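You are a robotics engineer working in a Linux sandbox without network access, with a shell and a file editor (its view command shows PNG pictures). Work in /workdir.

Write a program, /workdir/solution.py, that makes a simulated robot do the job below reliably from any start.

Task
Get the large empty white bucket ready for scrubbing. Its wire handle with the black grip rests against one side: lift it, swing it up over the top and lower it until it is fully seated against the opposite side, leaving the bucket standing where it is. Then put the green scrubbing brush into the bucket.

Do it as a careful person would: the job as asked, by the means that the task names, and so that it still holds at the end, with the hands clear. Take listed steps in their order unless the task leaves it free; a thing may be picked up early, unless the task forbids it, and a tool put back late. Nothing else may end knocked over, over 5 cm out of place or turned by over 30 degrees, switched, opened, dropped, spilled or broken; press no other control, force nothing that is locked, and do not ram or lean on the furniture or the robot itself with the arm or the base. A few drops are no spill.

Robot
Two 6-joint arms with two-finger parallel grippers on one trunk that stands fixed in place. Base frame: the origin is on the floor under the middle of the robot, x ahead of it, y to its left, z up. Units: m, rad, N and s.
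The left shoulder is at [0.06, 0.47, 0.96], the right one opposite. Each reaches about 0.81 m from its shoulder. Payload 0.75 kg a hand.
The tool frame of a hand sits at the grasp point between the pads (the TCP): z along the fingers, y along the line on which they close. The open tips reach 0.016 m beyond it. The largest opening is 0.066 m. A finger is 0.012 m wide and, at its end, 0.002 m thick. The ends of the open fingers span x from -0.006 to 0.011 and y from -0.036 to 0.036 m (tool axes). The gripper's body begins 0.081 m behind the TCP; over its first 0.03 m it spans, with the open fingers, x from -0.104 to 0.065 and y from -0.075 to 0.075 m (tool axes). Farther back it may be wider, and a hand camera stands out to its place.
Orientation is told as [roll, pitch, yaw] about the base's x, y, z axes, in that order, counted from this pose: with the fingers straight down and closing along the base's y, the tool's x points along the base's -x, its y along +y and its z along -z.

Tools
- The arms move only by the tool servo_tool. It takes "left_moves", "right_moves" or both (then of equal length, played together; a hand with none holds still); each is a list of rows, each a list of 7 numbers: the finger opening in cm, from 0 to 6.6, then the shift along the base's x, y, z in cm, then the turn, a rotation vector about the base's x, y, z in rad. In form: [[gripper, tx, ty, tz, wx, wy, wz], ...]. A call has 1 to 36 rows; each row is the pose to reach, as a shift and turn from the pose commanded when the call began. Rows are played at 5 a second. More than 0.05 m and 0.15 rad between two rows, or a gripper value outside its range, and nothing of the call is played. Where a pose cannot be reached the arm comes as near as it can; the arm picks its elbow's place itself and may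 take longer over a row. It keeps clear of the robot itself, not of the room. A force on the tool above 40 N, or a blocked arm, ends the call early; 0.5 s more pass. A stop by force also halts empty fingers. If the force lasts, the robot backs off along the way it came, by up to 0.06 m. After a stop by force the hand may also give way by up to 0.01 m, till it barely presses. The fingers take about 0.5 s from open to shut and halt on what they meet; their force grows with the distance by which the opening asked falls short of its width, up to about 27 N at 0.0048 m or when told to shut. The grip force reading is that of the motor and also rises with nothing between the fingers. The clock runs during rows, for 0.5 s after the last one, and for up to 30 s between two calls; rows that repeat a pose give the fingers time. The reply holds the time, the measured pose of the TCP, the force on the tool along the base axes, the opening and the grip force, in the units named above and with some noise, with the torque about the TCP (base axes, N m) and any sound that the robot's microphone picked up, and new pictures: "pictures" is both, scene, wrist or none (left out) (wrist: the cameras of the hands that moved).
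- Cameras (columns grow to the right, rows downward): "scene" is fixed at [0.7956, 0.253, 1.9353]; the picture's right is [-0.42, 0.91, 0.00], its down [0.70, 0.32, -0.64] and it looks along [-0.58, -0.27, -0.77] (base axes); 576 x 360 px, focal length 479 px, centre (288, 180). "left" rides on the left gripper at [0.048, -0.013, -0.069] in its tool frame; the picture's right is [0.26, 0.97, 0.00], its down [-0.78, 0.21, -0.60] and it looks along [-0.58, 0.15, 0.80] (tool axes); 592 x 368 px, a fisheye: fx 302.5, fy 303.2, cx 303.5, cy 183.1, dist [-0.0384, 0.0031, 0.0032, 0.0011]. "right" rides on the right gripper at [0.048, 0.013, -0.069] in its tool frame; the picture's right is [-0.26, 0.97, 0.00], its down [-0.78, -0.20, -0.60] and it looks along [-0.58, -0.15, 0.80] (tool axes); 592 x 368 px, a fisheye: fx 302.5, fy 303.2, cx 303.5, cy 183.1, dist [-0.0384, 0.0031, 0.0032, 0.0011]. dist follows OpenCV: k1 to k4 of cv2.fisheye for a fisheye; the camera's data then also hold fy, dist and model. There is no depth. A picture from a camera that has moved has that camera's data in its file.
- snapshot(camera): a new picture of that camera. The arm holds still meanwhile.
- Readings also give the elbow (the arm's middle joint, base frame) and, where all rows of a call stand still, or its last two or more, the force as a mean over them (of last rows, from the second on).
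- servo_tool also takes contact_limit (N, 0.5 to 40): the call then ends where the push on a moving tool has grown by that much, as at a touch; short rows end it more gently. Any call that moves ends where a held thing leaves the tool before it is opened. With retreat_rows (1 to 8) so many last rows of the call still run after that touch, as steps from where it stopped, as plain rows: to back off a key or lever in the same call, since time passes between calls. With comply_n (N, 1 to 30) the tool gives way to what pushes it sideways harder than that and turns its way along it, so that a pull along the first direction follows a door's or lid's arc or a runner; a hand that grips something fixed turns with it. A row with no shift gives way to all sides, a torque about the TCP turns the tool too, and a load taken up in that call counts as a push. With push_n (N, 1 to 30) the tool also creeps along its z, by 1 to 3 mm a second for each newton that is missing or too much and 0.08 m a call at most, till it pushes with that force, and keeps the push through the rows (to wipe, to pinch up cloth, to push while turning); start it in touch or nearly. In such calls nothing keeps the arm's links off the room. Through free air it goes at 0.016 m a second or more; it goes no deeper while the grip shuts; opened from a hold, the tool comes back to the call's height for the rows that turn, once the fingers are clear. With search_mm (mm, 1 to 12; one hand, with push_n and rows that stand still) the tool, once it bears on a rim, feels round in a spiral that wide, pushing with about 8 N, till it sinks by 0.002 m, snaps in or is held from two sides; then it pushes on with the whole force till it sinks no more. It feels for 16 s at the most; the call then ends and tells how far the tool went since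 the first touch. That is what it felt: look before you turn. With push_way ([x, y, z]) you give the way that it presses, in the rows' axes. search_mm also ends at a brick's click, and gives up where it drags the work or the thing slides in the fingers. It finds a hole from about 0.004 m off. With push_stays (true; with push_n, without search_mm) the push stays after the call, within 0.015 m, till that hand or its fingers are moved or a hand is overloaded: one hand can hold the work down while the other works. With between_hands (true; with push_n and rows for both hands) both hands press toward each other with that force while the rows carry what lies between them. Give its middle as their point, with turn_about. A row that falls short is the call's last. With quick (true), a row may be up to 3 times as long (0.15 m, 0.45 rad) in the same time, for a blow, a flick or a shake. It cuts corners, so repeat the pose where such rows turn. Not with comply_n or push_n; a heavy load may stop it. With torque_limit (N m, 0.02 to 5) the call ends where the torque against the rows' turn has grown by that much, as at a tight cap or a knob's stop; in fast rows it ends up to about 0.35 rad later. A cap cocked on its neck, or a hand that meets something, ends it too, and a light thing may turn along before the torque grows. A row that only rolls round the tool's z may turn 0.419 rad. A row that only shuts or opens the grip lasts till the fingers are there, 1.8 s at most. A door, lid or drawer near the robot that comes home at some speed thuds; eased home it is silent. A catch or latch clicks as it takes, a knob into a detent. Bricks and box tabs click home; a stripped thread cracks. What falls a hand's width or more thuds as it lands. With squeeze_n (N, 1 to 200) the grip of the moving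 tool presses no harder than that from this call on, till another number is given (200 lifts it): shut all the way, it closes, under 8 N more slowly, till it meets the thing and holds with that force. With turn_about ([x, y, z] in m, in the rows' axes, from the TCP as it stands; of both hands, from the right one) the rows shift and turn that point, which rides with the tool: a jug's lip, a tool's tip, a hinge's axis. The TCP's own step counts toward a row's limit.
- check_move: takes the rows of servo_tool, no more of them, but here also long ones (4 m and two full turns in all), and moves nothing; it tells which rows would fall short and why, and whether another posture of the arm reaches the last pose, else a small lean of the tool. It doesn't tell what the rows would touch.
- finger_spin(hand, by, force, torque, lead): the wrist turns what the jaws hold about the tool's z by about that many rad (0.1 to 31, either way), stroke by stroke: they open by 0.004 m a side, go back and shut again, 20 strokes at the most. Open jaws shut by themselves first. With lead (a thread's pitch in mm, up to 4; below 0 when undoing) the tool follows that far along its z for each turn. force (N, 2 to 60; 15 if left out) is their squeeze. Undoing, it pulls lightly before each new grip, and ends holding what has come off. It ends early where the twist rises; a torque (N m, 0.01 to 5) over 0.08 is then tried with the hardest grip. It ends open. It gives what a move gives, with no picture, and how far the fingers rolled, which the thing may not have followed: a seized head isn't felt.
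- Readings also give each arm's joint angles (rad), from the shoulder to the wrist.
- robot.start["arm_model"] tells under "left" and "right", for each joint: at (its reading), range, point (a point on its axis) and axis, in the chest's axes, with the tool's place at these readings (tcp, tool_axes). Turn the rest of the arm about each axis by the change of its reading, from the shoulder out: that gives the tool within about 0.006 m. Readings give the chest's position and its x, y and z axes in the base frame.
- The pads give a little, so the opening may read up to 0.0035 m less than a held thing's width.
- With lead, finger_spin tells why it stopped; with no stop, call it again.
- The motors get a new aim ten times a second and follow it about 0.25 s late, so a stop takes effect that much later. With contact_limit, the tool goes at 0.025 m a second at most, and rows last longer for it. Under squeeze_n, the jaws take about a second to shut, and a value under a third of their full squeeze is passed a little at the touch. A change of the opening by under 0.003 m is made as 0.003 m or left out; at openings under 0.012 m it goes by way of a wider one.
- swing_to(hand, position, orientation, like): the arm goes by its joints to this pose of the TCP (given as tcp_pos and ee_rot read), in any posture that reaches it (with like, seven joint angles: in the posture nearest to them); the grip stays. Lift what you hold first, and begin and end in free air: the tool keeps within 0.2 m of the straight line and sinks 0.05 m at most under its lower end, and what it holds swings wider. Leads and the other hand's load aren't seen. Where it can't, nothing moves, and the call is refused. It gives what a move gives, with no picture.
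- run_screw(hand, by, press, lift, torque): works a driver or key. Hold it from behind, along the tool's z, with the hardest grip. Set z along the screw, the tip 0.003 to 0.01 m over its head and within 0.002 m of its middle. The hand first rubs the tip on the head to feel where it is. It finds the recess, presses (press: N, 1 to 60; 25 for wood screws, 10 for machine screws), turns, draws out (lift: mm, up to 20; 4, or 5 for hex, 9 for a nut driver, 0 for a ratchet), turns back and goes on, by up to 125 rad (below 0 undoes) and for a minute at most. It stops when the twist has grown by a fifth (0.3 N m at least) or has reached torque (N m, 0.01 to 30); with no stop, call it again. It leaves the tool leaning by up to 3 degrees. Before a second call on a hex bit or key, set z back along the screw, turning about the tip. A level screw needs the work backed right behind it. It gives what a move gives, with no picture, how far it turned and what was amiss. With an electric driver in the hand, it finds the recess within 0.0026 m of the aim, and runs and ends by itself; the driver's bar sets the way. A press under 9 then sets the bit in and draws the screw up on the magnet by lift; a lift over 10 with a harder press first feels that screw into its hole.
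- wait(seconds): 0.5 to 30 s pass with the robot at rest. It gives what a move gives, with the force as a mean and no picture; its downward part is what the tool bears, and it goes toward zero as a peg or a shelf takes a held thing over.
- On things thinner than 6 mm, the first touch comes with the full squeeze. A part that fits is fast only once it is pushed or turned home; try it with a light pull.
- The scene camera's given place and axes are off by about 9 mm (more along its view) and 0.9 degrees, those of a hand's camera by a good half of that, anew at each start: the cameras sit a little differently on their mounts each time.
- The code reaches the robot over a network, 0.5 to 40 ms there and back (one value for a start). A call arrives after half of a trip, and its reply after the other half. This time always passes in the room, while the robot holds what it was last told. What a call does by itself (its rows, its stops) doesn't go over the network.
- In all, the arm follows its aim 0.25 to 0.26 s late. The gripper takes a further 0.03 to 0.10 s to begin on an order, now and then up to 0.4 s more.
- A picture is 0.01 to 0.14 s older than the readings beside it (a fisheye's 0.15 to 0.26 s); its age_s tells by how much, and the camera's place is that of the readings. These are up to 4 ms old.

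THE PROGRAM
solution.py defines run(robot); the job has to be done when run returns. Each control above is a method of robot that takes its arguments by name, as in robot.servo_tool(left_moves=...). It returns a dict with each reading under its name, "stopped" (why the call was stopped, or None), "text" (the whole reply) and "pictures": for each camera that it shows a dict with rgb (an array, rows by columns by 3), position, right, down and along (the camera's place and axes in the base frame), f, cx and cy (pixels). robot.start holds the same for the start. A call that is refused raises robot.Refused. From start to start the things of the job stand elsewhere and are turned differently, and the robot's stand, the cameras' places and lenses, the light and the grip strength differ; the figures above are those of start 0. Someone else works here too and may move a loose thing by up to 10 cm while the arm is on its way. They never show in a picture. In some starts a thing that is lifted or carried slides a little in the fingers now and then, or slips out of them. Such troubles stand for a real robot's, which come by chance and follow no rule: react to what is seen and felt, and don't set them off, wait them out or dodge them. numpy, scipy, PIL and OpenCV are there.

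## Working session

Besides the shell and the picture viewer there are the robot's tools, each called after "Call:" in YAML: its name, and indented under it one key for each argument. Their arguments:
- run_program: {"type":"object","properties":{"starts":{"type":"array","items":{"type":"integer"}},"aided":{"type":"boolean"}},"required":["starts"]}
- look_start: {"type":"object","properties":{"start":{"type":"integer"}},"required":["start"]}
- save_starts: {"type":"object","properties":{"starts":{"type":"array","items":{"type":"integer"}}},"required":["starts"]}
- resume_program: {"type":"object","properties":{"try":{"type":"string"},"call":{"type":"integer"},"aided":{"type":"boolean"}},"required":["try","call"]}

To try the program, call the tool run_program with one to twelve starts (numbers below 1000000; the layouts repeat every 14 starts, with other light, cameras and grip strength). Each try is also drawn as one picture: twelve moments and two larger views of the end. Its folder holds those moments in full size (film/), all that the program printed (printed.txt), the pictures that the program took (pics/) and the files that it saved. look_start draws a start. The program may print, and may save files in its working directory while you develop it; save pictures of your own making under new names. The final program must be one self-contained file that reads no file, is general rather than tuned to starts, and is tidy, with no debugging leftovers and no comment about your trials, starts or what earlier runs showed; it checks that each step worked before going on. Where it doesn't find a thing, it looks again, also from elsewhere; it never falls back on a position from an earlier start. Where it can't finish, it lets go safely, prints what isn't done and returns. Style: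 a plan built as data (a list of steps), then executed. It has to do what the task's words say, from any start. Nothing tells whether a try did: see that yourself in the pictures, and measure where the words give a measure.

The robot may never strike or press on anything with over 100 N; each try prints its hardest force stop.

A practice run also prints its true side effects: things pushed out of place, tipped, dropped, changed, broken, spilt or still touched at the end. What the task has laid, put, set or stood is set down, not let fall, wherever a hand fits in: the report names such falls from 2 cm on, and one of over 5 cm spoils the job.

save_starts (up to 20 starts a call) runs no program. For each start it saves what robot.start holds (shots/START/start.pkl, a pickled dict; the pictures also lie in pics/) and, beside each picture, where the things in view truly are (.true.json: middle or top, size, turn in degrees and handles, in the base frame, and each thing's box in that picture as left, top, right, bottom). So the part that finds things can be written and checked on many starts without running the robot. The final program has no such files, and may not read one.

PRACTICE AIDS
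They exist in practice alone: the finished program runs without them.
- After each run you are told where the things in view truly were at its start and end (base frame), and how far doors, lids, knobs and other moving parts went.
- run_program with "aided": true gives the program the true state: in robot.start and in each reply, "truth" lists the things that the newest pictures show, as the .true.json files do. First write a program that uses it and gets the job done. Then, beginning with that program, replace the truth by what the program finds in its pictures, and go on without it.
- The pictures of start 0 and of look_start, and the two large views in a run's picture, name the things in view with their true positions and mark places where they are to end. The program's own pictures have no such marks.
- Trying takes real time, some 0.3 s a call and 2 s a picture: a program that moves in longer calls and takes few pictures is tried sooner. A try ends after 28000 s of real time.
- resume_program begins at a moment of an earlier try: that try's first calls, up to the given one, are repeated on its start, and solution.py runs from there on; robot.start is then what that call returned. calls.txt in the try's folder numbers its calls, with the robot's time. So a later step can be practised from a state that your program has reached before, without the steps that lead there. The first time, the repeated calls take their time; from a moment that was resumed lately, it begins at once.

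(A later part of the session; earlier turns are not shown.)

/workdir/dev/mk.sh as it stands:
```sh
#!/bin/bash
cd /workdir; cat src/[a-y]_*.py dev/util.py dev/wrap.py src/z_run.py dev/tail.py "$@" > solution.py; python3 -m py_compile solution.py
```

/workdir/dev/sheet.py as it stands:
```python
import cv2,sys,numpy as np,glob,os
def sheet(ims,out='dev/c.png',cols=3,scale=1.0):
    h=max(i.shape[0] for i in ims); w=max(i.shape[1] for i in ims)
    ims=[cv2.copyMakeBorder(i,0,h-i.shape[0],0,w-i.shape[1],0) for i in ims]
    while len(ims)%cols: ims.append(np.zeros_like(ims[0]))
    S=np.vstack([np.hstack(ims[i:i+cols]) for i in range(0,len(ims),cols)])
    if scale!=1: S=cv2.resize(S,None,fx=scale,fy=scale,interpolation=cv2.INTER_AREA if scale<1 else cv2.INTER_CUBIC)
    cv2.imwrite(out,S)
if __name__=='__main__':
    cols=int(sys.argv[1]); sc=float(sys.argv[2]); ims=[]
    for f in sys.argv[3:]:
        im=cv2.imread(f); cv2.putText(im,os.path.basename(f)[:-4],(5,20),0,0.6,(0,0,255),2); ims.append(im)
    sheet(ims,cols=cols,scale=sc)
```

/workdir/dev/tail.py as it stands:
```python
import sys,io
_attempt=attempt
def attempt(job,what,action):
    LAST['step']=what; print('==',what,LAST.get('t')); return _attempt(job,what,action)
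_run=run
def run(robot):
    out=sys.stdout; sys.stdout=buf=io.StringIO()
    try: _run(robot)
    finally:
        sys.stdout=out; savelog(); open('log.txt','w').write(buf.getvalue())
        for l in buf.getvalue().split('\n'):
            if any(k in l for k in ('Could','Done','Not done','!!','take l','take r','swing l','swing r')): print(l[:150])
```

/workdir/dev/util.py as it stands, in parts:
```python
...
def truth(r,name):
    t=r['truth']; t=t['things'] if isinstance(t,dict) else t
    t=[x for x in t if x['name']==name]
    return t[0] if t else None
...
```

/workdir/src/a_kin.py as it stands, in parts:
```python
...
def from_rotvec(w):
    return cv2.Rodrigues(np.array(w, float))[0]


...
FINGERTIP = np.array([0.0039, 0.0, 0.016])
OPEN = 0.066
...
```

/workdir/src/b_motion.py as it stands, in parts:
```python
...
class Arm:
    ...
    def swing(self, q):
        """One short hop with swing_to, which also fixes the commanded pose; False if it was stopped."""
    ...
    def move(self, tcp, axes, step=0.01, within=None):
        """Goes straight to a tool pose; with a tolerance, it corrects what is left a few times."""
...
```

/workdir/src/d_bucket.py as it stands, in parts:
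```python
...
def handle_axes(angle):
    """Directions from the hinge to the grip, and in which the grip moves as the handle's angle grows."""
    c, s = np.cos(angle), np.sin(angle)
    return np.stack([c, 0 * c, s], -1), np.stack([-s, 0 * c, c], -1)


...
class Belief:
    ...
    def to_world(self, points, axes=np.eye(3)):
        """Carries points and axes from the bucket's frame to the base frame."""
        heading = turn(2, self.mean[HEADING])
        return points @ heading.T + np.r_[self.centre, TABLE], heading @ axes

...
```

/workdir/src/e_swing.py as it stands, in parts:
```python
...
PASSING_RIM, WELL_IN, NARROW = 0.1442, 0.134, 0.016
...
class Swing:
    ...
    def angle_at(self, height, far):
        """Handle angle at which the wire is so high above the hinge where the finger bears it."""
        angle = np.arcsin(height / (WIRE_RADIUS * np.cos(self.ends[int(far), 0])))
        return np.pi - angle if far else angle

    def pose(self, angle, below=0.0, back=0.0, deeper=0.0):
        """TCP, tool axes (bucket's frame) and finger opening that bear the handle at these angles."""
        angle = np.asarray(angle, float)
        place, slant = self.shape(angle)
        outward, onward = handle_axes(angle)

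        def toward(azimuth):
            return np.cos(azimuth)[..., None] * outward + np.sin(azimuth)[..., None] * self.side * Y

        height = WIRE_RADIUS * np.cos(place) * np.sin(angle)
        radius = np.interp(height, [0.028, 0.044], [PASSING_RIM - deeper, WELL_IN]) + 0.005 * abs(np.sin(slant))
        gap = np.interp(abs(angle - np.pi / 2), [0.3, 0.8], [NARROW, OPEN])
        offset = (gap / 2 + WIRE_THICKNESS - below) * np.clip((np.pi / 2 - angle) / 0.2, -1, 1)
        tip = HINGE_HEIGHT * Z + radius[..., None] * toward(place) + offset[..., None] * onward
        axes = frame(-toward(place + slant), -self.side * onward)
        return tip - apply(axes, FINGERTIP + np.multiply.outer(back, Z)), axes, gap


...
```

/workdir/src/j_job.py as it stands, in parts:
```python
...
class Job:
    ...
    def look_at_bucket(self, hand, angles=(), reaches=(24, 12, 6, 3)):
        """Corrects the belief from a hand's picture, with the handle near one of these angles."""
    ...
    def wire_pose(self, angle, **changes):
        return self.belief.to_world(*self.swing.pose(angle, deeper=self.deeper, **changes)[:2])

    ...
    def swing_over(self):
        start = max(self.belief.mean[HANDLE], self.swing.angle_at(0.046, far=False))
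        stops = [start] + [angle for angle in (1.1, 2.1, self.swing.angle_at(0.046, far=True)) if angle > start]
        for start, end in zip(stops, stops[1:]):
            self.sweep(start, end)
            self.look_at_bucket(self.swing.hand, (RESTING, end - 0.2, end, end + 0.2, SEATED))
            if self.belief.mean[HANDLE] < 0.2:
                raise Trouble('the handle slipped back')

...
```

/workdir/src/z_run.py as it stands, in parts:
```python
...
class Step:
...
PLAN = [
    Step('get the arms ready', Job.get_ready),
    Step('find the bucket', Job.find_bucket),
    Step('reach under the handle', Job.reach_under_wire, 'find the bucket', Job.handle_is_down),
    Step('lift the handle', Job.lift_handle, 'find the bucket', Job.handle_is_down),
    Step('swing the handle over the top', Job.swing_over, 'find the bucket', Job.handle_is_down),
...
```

```bash
cd /workdir; grep -n -A12 "lift the handle" runs/022_start1/log.txt | cut -c1-160 | grep -v "^--" | grep -v "==" | head -40; echo; grep -A13 "lift the handle" runs/022_start4/log.txt | cut -c1-160 | grep -v "==" | head -30; python3 dev/sheet.py 3 1 runs/022_start5/fit{03,04,11,14,15,16,17,22}.jpg runs/022_start0/fit09.jpg
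```

```text
12- 6 look    q 0.61 l [-29.   9.  -6.  14. -44. -50.] tip r 143.1 z 233.7 psi -0.04 [ 0.437 -0.146] 180  | psi -0.05 [0.437, -0.142] 182 t0
13- 7 look    q 0.70 l [-27.  12.  -7.  30. -59. -60.] tip r 128.5 z 289.0 psi 0.46 [ 0.438 -0.149] 180  | psi 0.46 [0.437, -0.142] 182 t0
15- 8 look    q 0.63 l [-33.  -6.   3.  44. -52. -77.] tip r 103.3 z 332.7 psi 1.11 [ 0.437 -0.144] 180  | psi 1.10 [0.438, -0.139] 180 t0
16- 9 look    q 0.68 l [-30.  -1.   4.  29. -70. -55.] tip r 121.4 z 308.5 psi -0.05 [ 0.437 -0.143] 180  | psi 1.66 [0.439, -0.139] 179 t0
17-Could not swing the handle over the top: the handle slipped back.
20-   recover q 0.67 lead 44 psi 1.69
21-11 found   q 0.67 r [  5.   2. -26.   4.  43.  14.] tip r 208.4 z 449.4 psi 1.69 [ 0.435 -0.144] 177  | psi 1.66 [0.439, -0.139] 179 t0
23-   swing left -1 1 [0.7  0.   1.1  0.55] [0.88, 0.89]
29-16 look    q 0.64 l [-26.  -8.  12.  32. -54. -55.] tip r 113.5 z 321.2 psi 1.66 [ 0.439 -0.145] 178  | psi 1.66 [0.439, -0.139] 179 t0
30-17 look    q 0.65 l [-26.  -9.  10.  32. -52. -56.] tip r 108.6 z 321.4 psi 1.65 [ 0.439 -0.145] 178  | psi 1.66 [0.439, -0.139] 179 t0
32-18 look    q 0.66 l [-25.  -8.  12.  31. -54. -54.] tip r 121.4 z 310.8 psi -0.05 [ 0.439 -0.144] 178  | psi 1.71 [0.439, -0.139] 179 t0
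33-Could not swing the handle over the top: the handle slipped back.
36-   recover q 0.69 lead 47 psi 1.74
37-20 found   q 0.69 r [  2.   2. -25.   5.  41.  11.] tip r 208.5 z 451.4 psi 1.74 [ 0.436 -0.144] 177  | psi 1.71 [0.439, -0.139] 179 t0
39-   swing left -1 1 [0.7  0.   1.1  0.55] [0.88, 0.89]
40-21 look    q 0.55 l [-30. -13.   7.  17. -47. -58.] tip r 215.5 z 444.1 psi 1.73 [ 0.436 -0.143] 178  | psi 1.71 [0.439, -0.139] 179 t0
45-25 look    q 0.65 l [-24.  -7.  10.  30. -49. -52.] tip r 116.3 z 317.7 psi 1.71 [ 0.438 -0.145] 177  | psi 1.71 [0.439, -0.139] 179 t0
46-26 look    q 0.66 l [-24. -10.  10.  31. -45. -53.] tip r 109.0 z 324.9 psi 1.68 [ 0.438 -0.144] 178  | psi 1.70 [0.439, -0.139] 179 t0
48-27 look    q 0.59 l [-24. -13.  14.  33. -50. -56.] tip r 119.8 z 306.9 psi 2.13 [ 0.438 -0.145] 178  | psi 2.15 [0.438, -0.138] 180 t0
49-28 look    q 0.57 l [-26. -15.  11.  38. -43. -57.] tip r 127.8 z 290.5 psi 2.45 [ 0.439 -0.146] 178  | psi 2.48 [0.437, -0.135] 182 t0
51-29 look    q 0.59 l [-29. -11.   5.  41. -38. -64.] tip r 139.4 z 272.8 psi 2.76 [ 0.439 -0.146] 179  | psi 2.78 [0.439, -0.128] 184 t0
52-30 look    q 0.45 l [-31. -15.   4.  45. -43. -65.] tip r 143.7 z 269.1 psi 3.19 [ 0.438 -0.146] 180  | psi 2.85 [0.439, -0.128] 184 t1
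53-31 look    q 0.56 l [-31.  -7.   4.  37. -45. -67.] tip r 186.6 z 226.1 psi 3.17 [ 0.437 -0.143] 180  | psi 3.19 [0.442, -0.125] 190 t0
55-33 locate  ('q 0.72', array([0.507, 0.124, 0.897]), array([ 1., -2., 13.]))  | brush [0.505, 0.128, 0.902] yaw 13 tilt 0 low 0.860

 7 look    q 0.60 r [  42.   21.   -9.  -68. -107.   35.] tip r 144.0 z 233.4 psi -0.05 [ 0.493 -0.084] 115  | psi -0.05 [0.482, -0.099] 115 t0
 8 look    q 0.50 r [  41.   24.   -4.  -75. -106.   36.] tip r 126.7 z 285.2 psi 0.50 [ 0.493 -0.084] 115  | psi 0.51 [0.482, -0.099] 116 t0
 9 look    q 0.60 r [  47.   14.   -0.  -63. -109.   33.] tip r 113.3 z 332.4 psi 1.09 [ 0.495 -0.084] 116  | psi 1.08 [0.481, -0.1] 116 t0
10 look    q 0.64 r [  52.   24.  -16.  -56. -102.   28.] tip r 97.0 z 332.6 psi -0.05 [ 0.494 -0.086] 115  | psi 1.68 [0.482, -0.1] 116 t0
Could not swing the handle over the top: the handle slipped back.
   recover q 0.61 lead 31 psi 1.68
12 found   q 0.61 r [ 59.  19. -39. -79. -52.  25.] tip r 237.6 z 455.1 psi 1.68 [ 0.489 -0.099] 118  | psi 1.69 [0.482, -0.1] 116 t0
   swing right 1 1 [0.7 0.  0.7 0. ] [0.91, 0.77]
13 look    q 0.61 r [ 59.  20. -38. -74. -50.  20.] tip r 221.3 z 450.6 psi 1.68 [ 0.487 -0.097] 118  | psi 1.69 [0.482, -0.1] 116 t0
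--
17 look    q 0.62 r [ 51.  26. -30. -54. -81.  17.] tip r 93.0 z 342.9 psi 1.68 [ 0.49  -0.087] 119  | psi 1.69 [0.482, -0.1] 116 t0
18 look    q 0.64 r [ 52.  26. -30. -55. -82.  16.] tip r 87.2 z 346.1 psi 1.68 [ 0.491 -0.087] 119  | psi 1.68 [0.482, -0.1] 116 t0
19 look    q 0.62 r [ 50.  29. -35. -57. -79.  31.] tip r 97.6 z 333.5 psi 2.09 [ 0.49  -0.088] 118  | psi 2.10 [0.481, -0.1] 116 t0
20 look    q 0.61 r [ 49.  25. -26. -58. -89.  41.] tip r 127.2 z 286.0 psi 2.72 [ 0.49  -0.089] 119  | psi 2.72 [0.481, -0.102] 116 t0
21 look    q 0.45 r [ 53.  12. -21. -70. -86.  57.] tip r 136.6 z 273.8 psi 2.87 [ 0.49  -0.094] 118  | psi 2.86 [0.477, -0.111] 117 t0
22 UNSEEN  q 0.45 r [ 53.  12. -21. -70. -86.  57.] tip r 145.3 z 264.7 psi 2.87 [ 0.49  -0.094] 118  | psi 2.94 [0.476, -0.114] 119 t0
Could not lower the handle till it is seated: the bucket is not where it was.
   recover q 0.55 lead 10 psi 3.19
   recover q 0.50 lead 7 psi 1.69
```

View /workdir/dev/c.png

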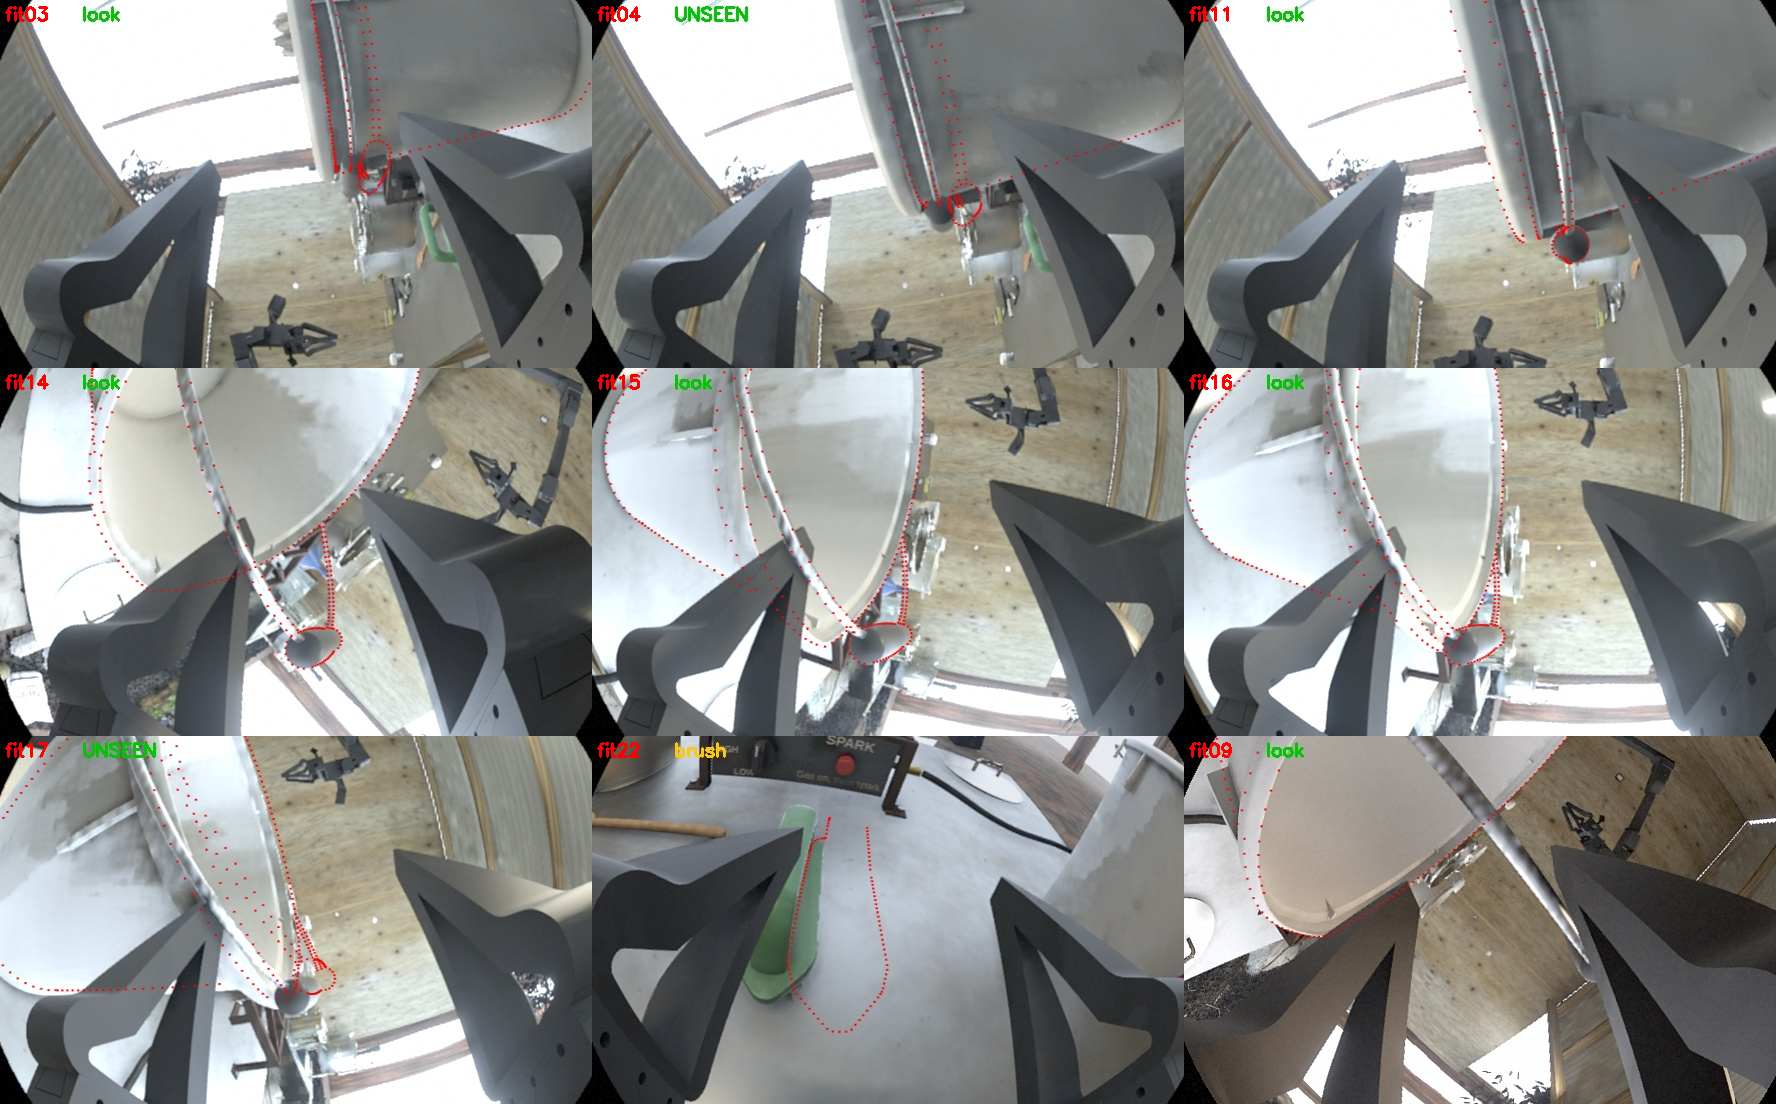

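```bash
cd /workdir; python3 - <<'EOF'
s=open('src/e_swing.py').read()
s=s.replace("gap = np.interp(abs(angle - np.pi / 2), [0.3, 0.8], [NARROW, OPEN])","gap = np.interp(angle, [0.8, 1.3, 2.05, 2.45], [OPEN, NARROW, NARROW, OPEN])")
open('src/e_swing.py','w').write(s)
s=open('src/j_job.py').read()
s=s.replace("(1.1, 2.1, self.swing","(1.0, 2.35, self.swing")
open('src/j_job.py','w').write(s)
EOF
cat > dev/e9.py <<'EOF'
def probe(J):
    hand=J.swing.hand; A=J.arms[hand]; ang=J.swing.angle_at(0.05,True)
    def where():
        r=J.robot.snapshot(camera='scene'); b=truth(r,'bucket'); h=truth(r,'bucket handle'); return np.array(b['centre']),b['yaw'],h['now']
    for pitch in (0,.4):
        J.look_at_bucket(hand,(ang,)); p,R=J.wire_pose(ang); z=R[:,2]
        onward=J.belief.to_world(np.zeros(3),np.array([handle_axes(ang)[1]]*3).T)[1][:,0]
        s=np.sign(onward@R[:,1]); tip=p+R@(FINGERTIP+[0,s*OPEN/2,0]); R2=from_rotvec(np.cross(z,onward)*pitch)@R
        def go(d): A.move(tip-d*z-R2@(FINGERTIP+[0,s*OPEN/2,0]),R2,step=.004,within=.0006)
        go(0); c0=where()[0]; t0=A.pose[0]
        print('PROBE pitch',pitch)
        for d in (.002,.004,.006,.008,.009,.006,.003,0,-.003,0):
            go(d); c,y,n=where(); print('PROBE d %.0f moved %.1f bucket %.1f yaw %.0f handle %.1f'%(d*1000,-(A.pose[0]-t0)@z*1000,-(c-c0)@z*1000,y,n))
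    raise SystemExit
PLAN[5:]=[Step('probe',probe)]
_r2=run
def run(robot):
    try: _r2(robot)
    except SystemExit: pass
    print(''.join(l for l in open('log.txt') if 'PROBE' in l))
EOF
dev/mk.sh dev/e9.py
```

```text
(no output)
```

Call:
run_program:
  starts: [4,5]
  aided: true

```text
start 4: the program ran to its end; ended at 126 s after 133 calls; force stops 0; side effects: bucket/bail is still touched; bucket/bail does not stay where it was left; picture: runs/023_start4/film.png
truly, at the start (base frame, m): bucket handle middle [0.425, 0.021, 1.098], turned to 93.0 degrees (shut 93.0, open -93.0); scrubbing brush middle [0.391, 0.277, 0.902], turned 71.0 degrees; bucket middle [0.482, -0.099, 0.992], turned -155.0 degrees
truly, at the end (base frame, m): bucket handle middle [0.523, -0.21, 1.166], turned to -62.5 degrees (shut 93.0, open -93.0); scrubbing brush middle [0.391, 0.277, 0.902], turned 71.0 degrees; bucket middle [0.475, -0.102, 0.992], turned -156.0 degrees; wooden spoon middle [0.645, 0.507, 0.868], turned 88.0 degrees
truly, parts that move: bucket handle turns from 93 (shut) to -93 (open) degrees: 93 at the start, -65.8 to 93 on the way, -62.5 at the end
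   swing right 1 1 [0.9 0.  0.7 0. ] [0.91, 0.75]
PROBE pitch 0
PROBE d 2 moved 1.7 bucket 2.1 yaw -154 handle -63.1
PROBE d 4 moved 3.6 bucket 3.0 yaw -153 handle -61.1
PROBE d 6 moved 5.6 bucket 3.2 yaw -153 handle -60.7
PROBE d 8 moved 10.3 bucket 4.1 yaw -153 handle -60.5
PROBE d 9 moved 9.8 bucket 4.1 yaw -153 handle -60.0
PROBE d 6 moved 7.2 bucket 5.3 yaw -153 handle -61.2
PROBE d 3 moved 4.1 bucket 5.3 yaw -154 handle -60.4
PROBE d 0 moved 0.0 bucket 5.3 yaw -154 handle -61.6
PROBE d -3 moved -3.8 bucket 4.4 yaw -154 handle -62.0
PROBE d 0 moved -1.5 bucket 5.3 yaw -154 handle -63.4
PROBE pitch 0.4
PROBE d 2 moved 3.2 bucket 0.3 yaw -154 handle -61.1
PROBE d 4 moved 5.1 bucket 0.0 yaw -155 handle -61.7
PROBE d 6 moved 7.8 bucket 0.0 yaw -155 handle -61.8
PROBE d 8 moved 6.6 bucket -0.7 yaw -155 handle -62.7
PROBE d 9 moved 11.1 bucket -1.6 yaw -155 handle -62.0
PROBE d 6 moved 6.1 bucket -1.0 yaw -156 handle -64.0
PROBE d 3 moved 3.6 bucket -1.3 yaw -156 handle -63.2
PROBE d 0 moved 2.3 bucket -1.3 yaw -156 handle -62.5
PROBE d -3 moved 0.1 bucket -2.2 yaw -156 handle -60.5
PROBE d 0 moved 1.4 bucket -2.2 yaw -156 handle -62.5

start 5: the program ran to its end; ended at 125 s after 133 calls; force stops 0; side effects: bucket/bail is still touched; bucket/bail does not stay where it was left; picture: runs/023_start5/film.png
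truly, at the start (base frame, m): bucket handle middle [0.32, -0.02, 1.098], turned to 93.0 degrees (shut 93.0, open -93.0); scrubbing brush middle [0.431, 0.307, 0.902], turned 177.0 degrees; bucket middle [0.437, -0.084, 0.992], turned -119.0 degrees; wooden spoon middle [0.545, 0.539, 0.868], turned 88.0 degrees; bench burner knob middle [0.632, 0.378, 0.923], turned to 0.0 degrees (shut 0.0, open 160.0)
truly, at the end (base frame, m): bucket handle middle [0.534, -0.15, 1.172], turned to -59.8 degrees (shut 93.0, open -93.0); scrubbing brush middle [0.431, 0.307, 0.902], turned 177.0 degrees; bucket middle [0.434, -0.093, 0.992], turned -119.0 degrees; wooden spoon middle [0.545, 0.539, 0.868], turned 88.0 degrees; bench burner knob middle [0.632, 0.378, 0.923], turned to 0.0 degrees (shut 0.0, open 160.0)
truly, parts that move: bucket handle turns from 93 (shut) to -93 (open) degrees: 93 at the start, -65.6 to 93 on the way, -59.8 at the end; bench burner knob turns from 0 (shut) to 160 (open) degrees: 0 at the start, 0 to 0 on the way, 0 at the end
   swing right 1 1 [0.7 0.  0.7 0. ] [0.91, 0.73]
Could not reach under the handle: the bucket is not where it was.
   swing right 1 1 [0.7 0.  0.7 0. ] [0.91, 0.73]
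PROBE pitch 0
PROBE d 2 moved 3.2 bucket 1.8 yaw -118 handle -60.8
PROBE d 4 moved 4.3 bucket 3.3 yaw -118 handle -61.1
PROBE d 6 moved 4.0 bucket 3.9 yaw -118 handle -62.0
PROBE d 8 moved 9.4 bucket 5.6 yaw -118 handle -61.3
PROBE d 9 moved 9.7 bucket 5.6 yaw -118 handle -60.7
PROBE d 6 moved 7.1 bucket 6.5 yaw -118 handle -60.1
PROBE d 3 moved 3.4 bucket 5.6 yaw -118 handle -61.4
PROBE d 0 moved 0.2 bucket 5.6 yaw -118 handle -61.2
PROBE d -3 moved -1.8 bucket 5.6 yaw -118 handle -61.6
PROBE d 0 moved 0.8 bucket 6.5 yaw -118 handle -61.0
PROBE pitch 0.4
PROBE d 2 moved 2.7 bucket 0.0 yaw -119 handle -58.5
PROBE d 4 moved 3.6 bucket 0.0 yaw -119 handle -59.1
PROBE d 6 moved 6.4 bucket 0.0 yaw -119 handle -59.2
PROBE d 8 moved 7.8 bucket 0.0 yaw -119 handle -59.4
PROBE d 9 moved 9.5 bucket 0.0 yaw -119 handle -60.0
PROBE d 6 moved 6.1 bucket -0.9 yaw -119 handle -59.9
PROBE d 3 moved 3.1 bucket -0.9 yaw -119 handle -59.3
PROBE d 0 moved -1.2 bucket -1.2 yaw -119 handle -59.5
PROBE d -3 moved -3.1 bucket -1.2 yaw -119 handle -59.3
PROBE d 0 moved -0.5 bucket -1.2 yaw -119 handle -59.8
```

```bash
cd /workdir; grep -A14 "== pick up" runs/022_start1/log.txt | cut -c1-190 | tail -11; grep -A40 "== pick up" runs/022_start1/log.txt | grep " brush  .* r d" | head -3| cut -c1-190;  grep -A30 "== pick up" runs/022_start4/log.txt | grep " brush  .* r d\|held" | head -6| cut -c1-190; ls runs/022_start1/fit*.jpg | tail -14 | tr '\n' ' '; ls runs/022_start4/fit*.jpg | tail -14| tr '\n' ' '
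```

```text
36 brush   q 0.63 l d [-0.  0. -0.] [ 0. -0.  0.] at [0.51  0.12  0.909] [-0. -1. 12.] gap 0.0561  | brush [0.505, 0.128, 0.902] yaw 13 tilt 0 low 0.860
37 held    q 0.58 l d [ 1. -1. -1.] [ 1. -0.  1.] at [0.51  0.119 0.955] [ 0. -0. 12.] gap 0.0252  | brush [0.505, 0.127, 0.949] yaw 13 tilt 1 low 0.906
== get the brush into the better hand 218.4
38 held    q 0.51 l d [-3. -0. -1.] [-0. -6. -0.] at [0.422 0.143 0.976] [ 67.  -1. -95.] gap 0.0252  | brush [0.422, 0.153, 0.975] yaw -91 tilt 66 low 0.930
   take r end+1 t15 cam-out
Could not get the brush into the better hand: a pose is beyond the right arm.
== back off 230.5
== get the brush into the better hand 232.1
39 held    q 0.53 l d [0. 0. 0.] [-0.  0.  0.] at [0.416 0.084 0.976] [  68.   23. -113.] gap 0.0252  | brush [0.417, 0.091, 0.977] yaw -109 tilt 70 low 0.903
   take r end+1 t15 cam-in
40 brush   q 0.42 r d [-11.   5.  14.] [ 1.  8. -2.] at [0.411 0.098 0.991] [  72.   28. -105.] gap 0.0659  | brush [0.418, 0.089, 0.979] yaw -109 tilt 70 low 0.904
40 brush   q 0.42 r d [-11.   5.  14.] [ 1.  8. -2.] at [0.411 0.098 0.991] [  72.   28. -105.] gap 0.0659  | brush [0.418, 0.089, 0.979] yaw -109 tilt 70 low 0.904
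41 brush   q 0.44 r d [ 1. -1. -0.] [ 0. -0.  0.] at [0.411 0.097 0.989] [  72.   28. -105.] gap 0.0659  | brush [0.418, 0.089, 0.979] yaw -109 tilt 70 low 0.904
42 brush   q 0.39 r d [0. 1. 1.] [ 0. -1.  0.] at [0.41  0.096 0.99 ] [  72.   28. -106.] gap 0.0561  | brush [0.418, 0.089, 0.978] yaw -109 tilt 70 low 0.904
32 held    q 0.62 l d [-0. -2.  2.] [0. 1. 1.] at [0.397 0.286 0.965] [-3.  3. 73.] gap 0.0250  | brush [0.393, 0.279, 0.95] yaw 72 tilt 1 low 0.906
33 held    q 0.38 l d [-1.  1. -1.] [-0. -1. -1.] at [0.417 0.158 0.976] [-46. -25.  67.] gap 0.0250  | brush [0.414, 0.151, 0.964] yaw 67 tilt 50 low 0.881
34 brush   q 0.45 r d [4. 4. 2.] [ 3. -4. -2.] at [0.414 0.166 0.978] [-44. -28.  69.] gap 0.0655  | brush [0.413, 0.152, 0.964] yaw 67 tilt 50 low 0.881
35 brush   q 0.44 r d [-0.  1.  3.] [ 1.  0. -0.] at [0.411 0.166 0.979] [-43. -28.  68.] gap 0.0655  | brush [0.413, 0.152, 0.964] yaw 67 tilt 50 low 0.881
36 brush   q 0.31 r d [-1.  1.  3.] [-1. -1. -0.] at [0.408 0.165 0.981] [-44. -28.  69.] gap 0.0566  | brush [0.413, 0.152, 0.965] yaw 67 tilt 50 low 0.882
37 held    q 0.41 l d [3. 2. 0.] [-2.  1.  1.] at [0.42  0.159 0.982] [-47. -22.  68.] gap 0.0250  | brush [0.417, 0.15, 0.967] yaw 67 tilt 50 low 0.885
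runs/022_start1/fit41.jpg runs/022_start1/fit42.jpg runs/022_start1/fit43.jpg runs/022_start1/fit44.jpg runs/022_start1/fit45.jpg runs/022_start1/fit46.jpg runs/022_start1/fit47.jpg runs/022_start1/fit48.jpg runs/022_start1/fit49.jpg runs/022_start1/fit50.jpg runs/022_start1/fit51.jpg runs/022_start1/fit52.jpg runs/022_start1/fit53.jpg runs/022_start1/fit54.jpg runs/022_start4/fit37.jpg runs/022_start4/fit38.jpg runs/022_start4/fit39.jpg runs/022_start4/fit40.jpg runs/022_start4/fit41.jpg runs/022_start4/fit42.jpg runs/022_start4/fit43.jpg runs/022_start4/fit44.jpg runs/022_start4/fit45.jpg runs/022_start4/fit46.jpg runs/022_start4/fit47.jpg runs/022_start4/fit48.jpg runs/022_start4/fit49.jpg runs/022_start4/fit50.jpg 
```

```bash
cd /workdir; python3 dev/sheet.py 3 1 runs/022_start1/fit{40,41,42}.jpg runs/022_start4/fit{34,35,36,33,32}.jpg runs/022_start1/fit38.jpg
```

```text
(no output)
```

View /workdir/dev/c.png

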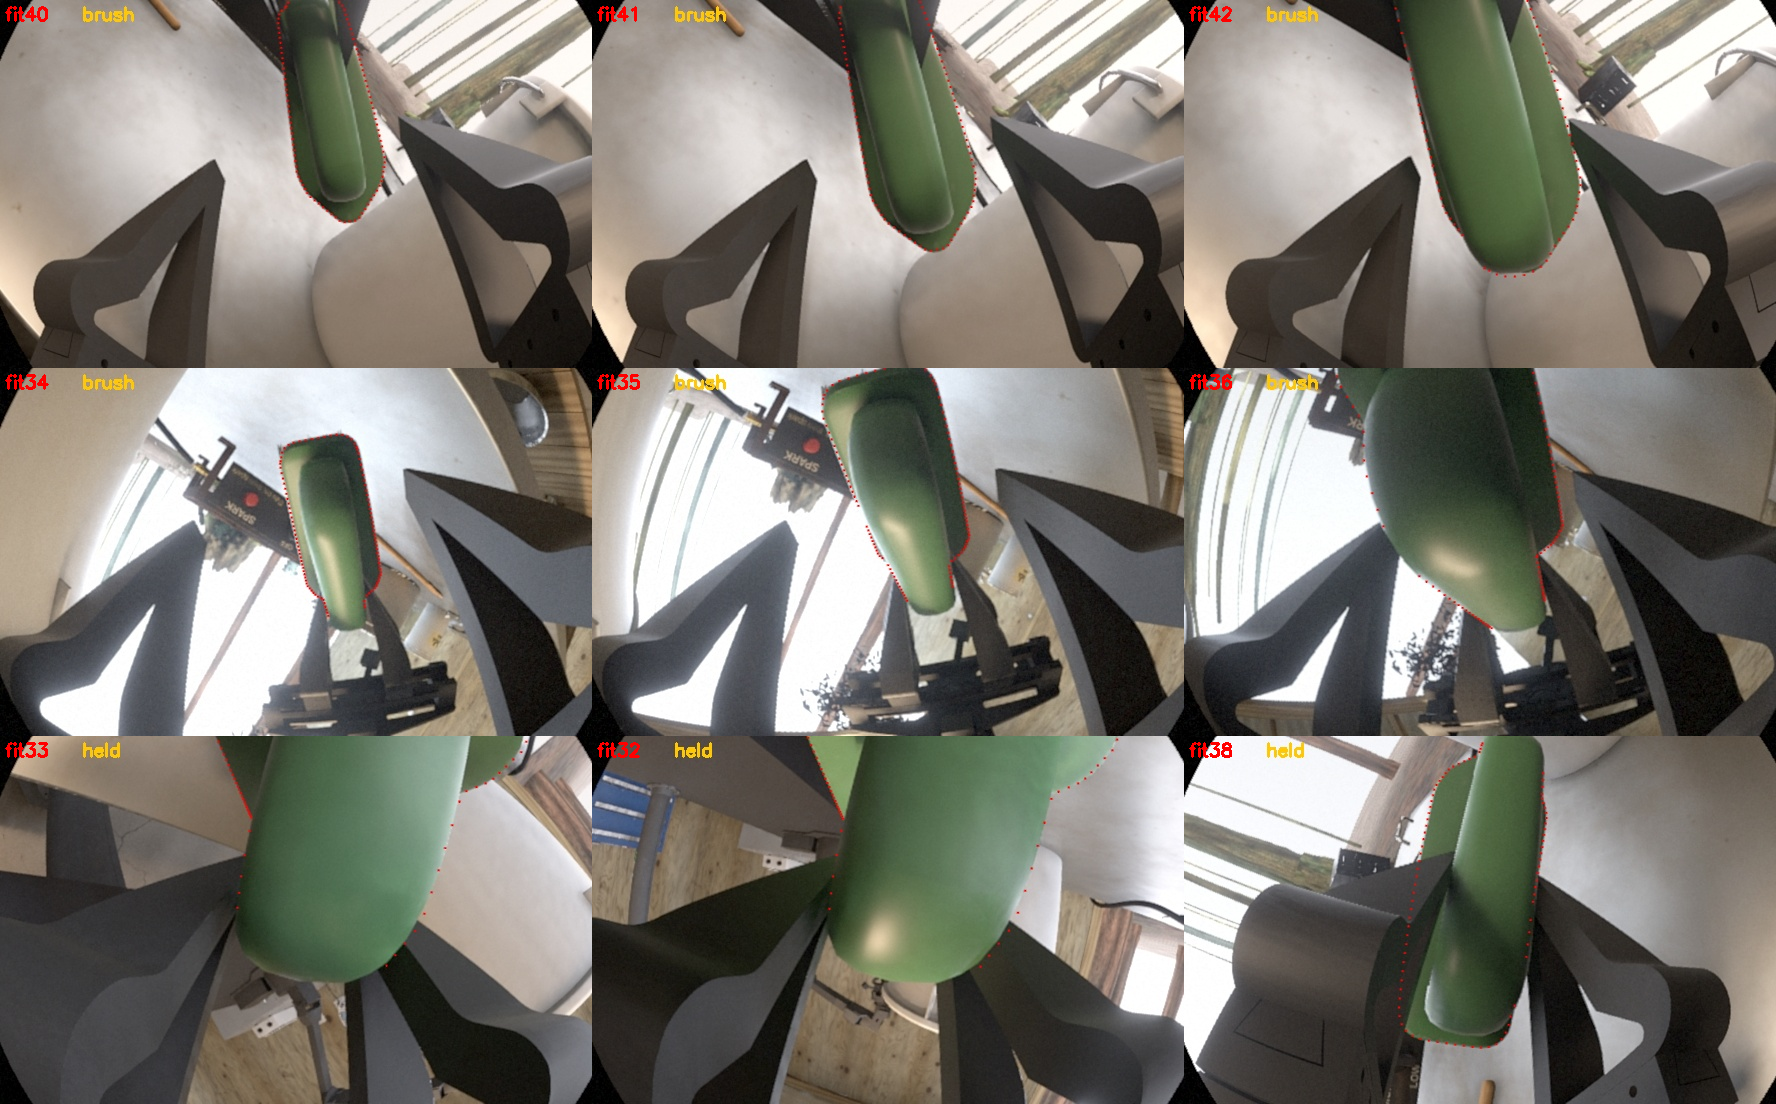

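```bash
cd /workdir; ls; wc -l src/*.py dev/*.py; cat dev/mk.sh; ls runs | tail -30
```

```text
__pycache__
dev
pics
runs
shots
solution.py
src
start0
   125 src/a_kin.py
   211 src/b_motion.py
   175 src/c_vision.py
   240 src/d_bucket.py
    64 src/e_swing.py
   120 src/f_brush.py
   175 src/g_carry.py
   366 src/j_job.py
    59 src/z_run.py
    45 dev/ba.py
    39 dev/ba2.py
    49 dev/brushfit.py
    49 dev/brushfit2.py
    26 dev/cam0.py
    12 dev/crop.py
    13 dev/e1.py
    46 dev/e2.py
    27 dev/e3.py
    16 dev/e4.py
    45 dev/e5.py
    13 dev/e6.py
    10 dev/e7.py
     8 dev/e8.py
    20 dev/e9.py
    21 dev/edge0.py
    56 dev/fing.py
   108 dev/fit0.py
     6 dev/hdr.py
    13 dev/kin0.py
   101 dev/lib0.py
    17 dev/mont.py
    10 dev/plan14.py
    13 dev/sheet.py
    39 dev/sw0.py
    12 dev/t.py
    12 dev/tail.py
    34 dev/util.py
    72 dev/wrap.py
    15 dev/zoom.py
  2482 total
#!/bin/bash
cd /workdir; cat src/[a-y]_*.py dev/util.py dev/wrap.py src/z_run.py dev/tail.py "$@" > solution.py; python3 -m py_compile solution.py
002_start1
003_start0
004_start0
005_start13
008_start13
009_start13
010_start2
011_start2
012_start2
013_start2
014_start16
015_start3
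016_start4
017_start0
017_start13
018_start0
018_start13
019_start10
019_start4
020_start10
020_start4
021_start4
021_start9
022_start0
022_start1
022_start4
022_start5
023_start4
023_start5
```

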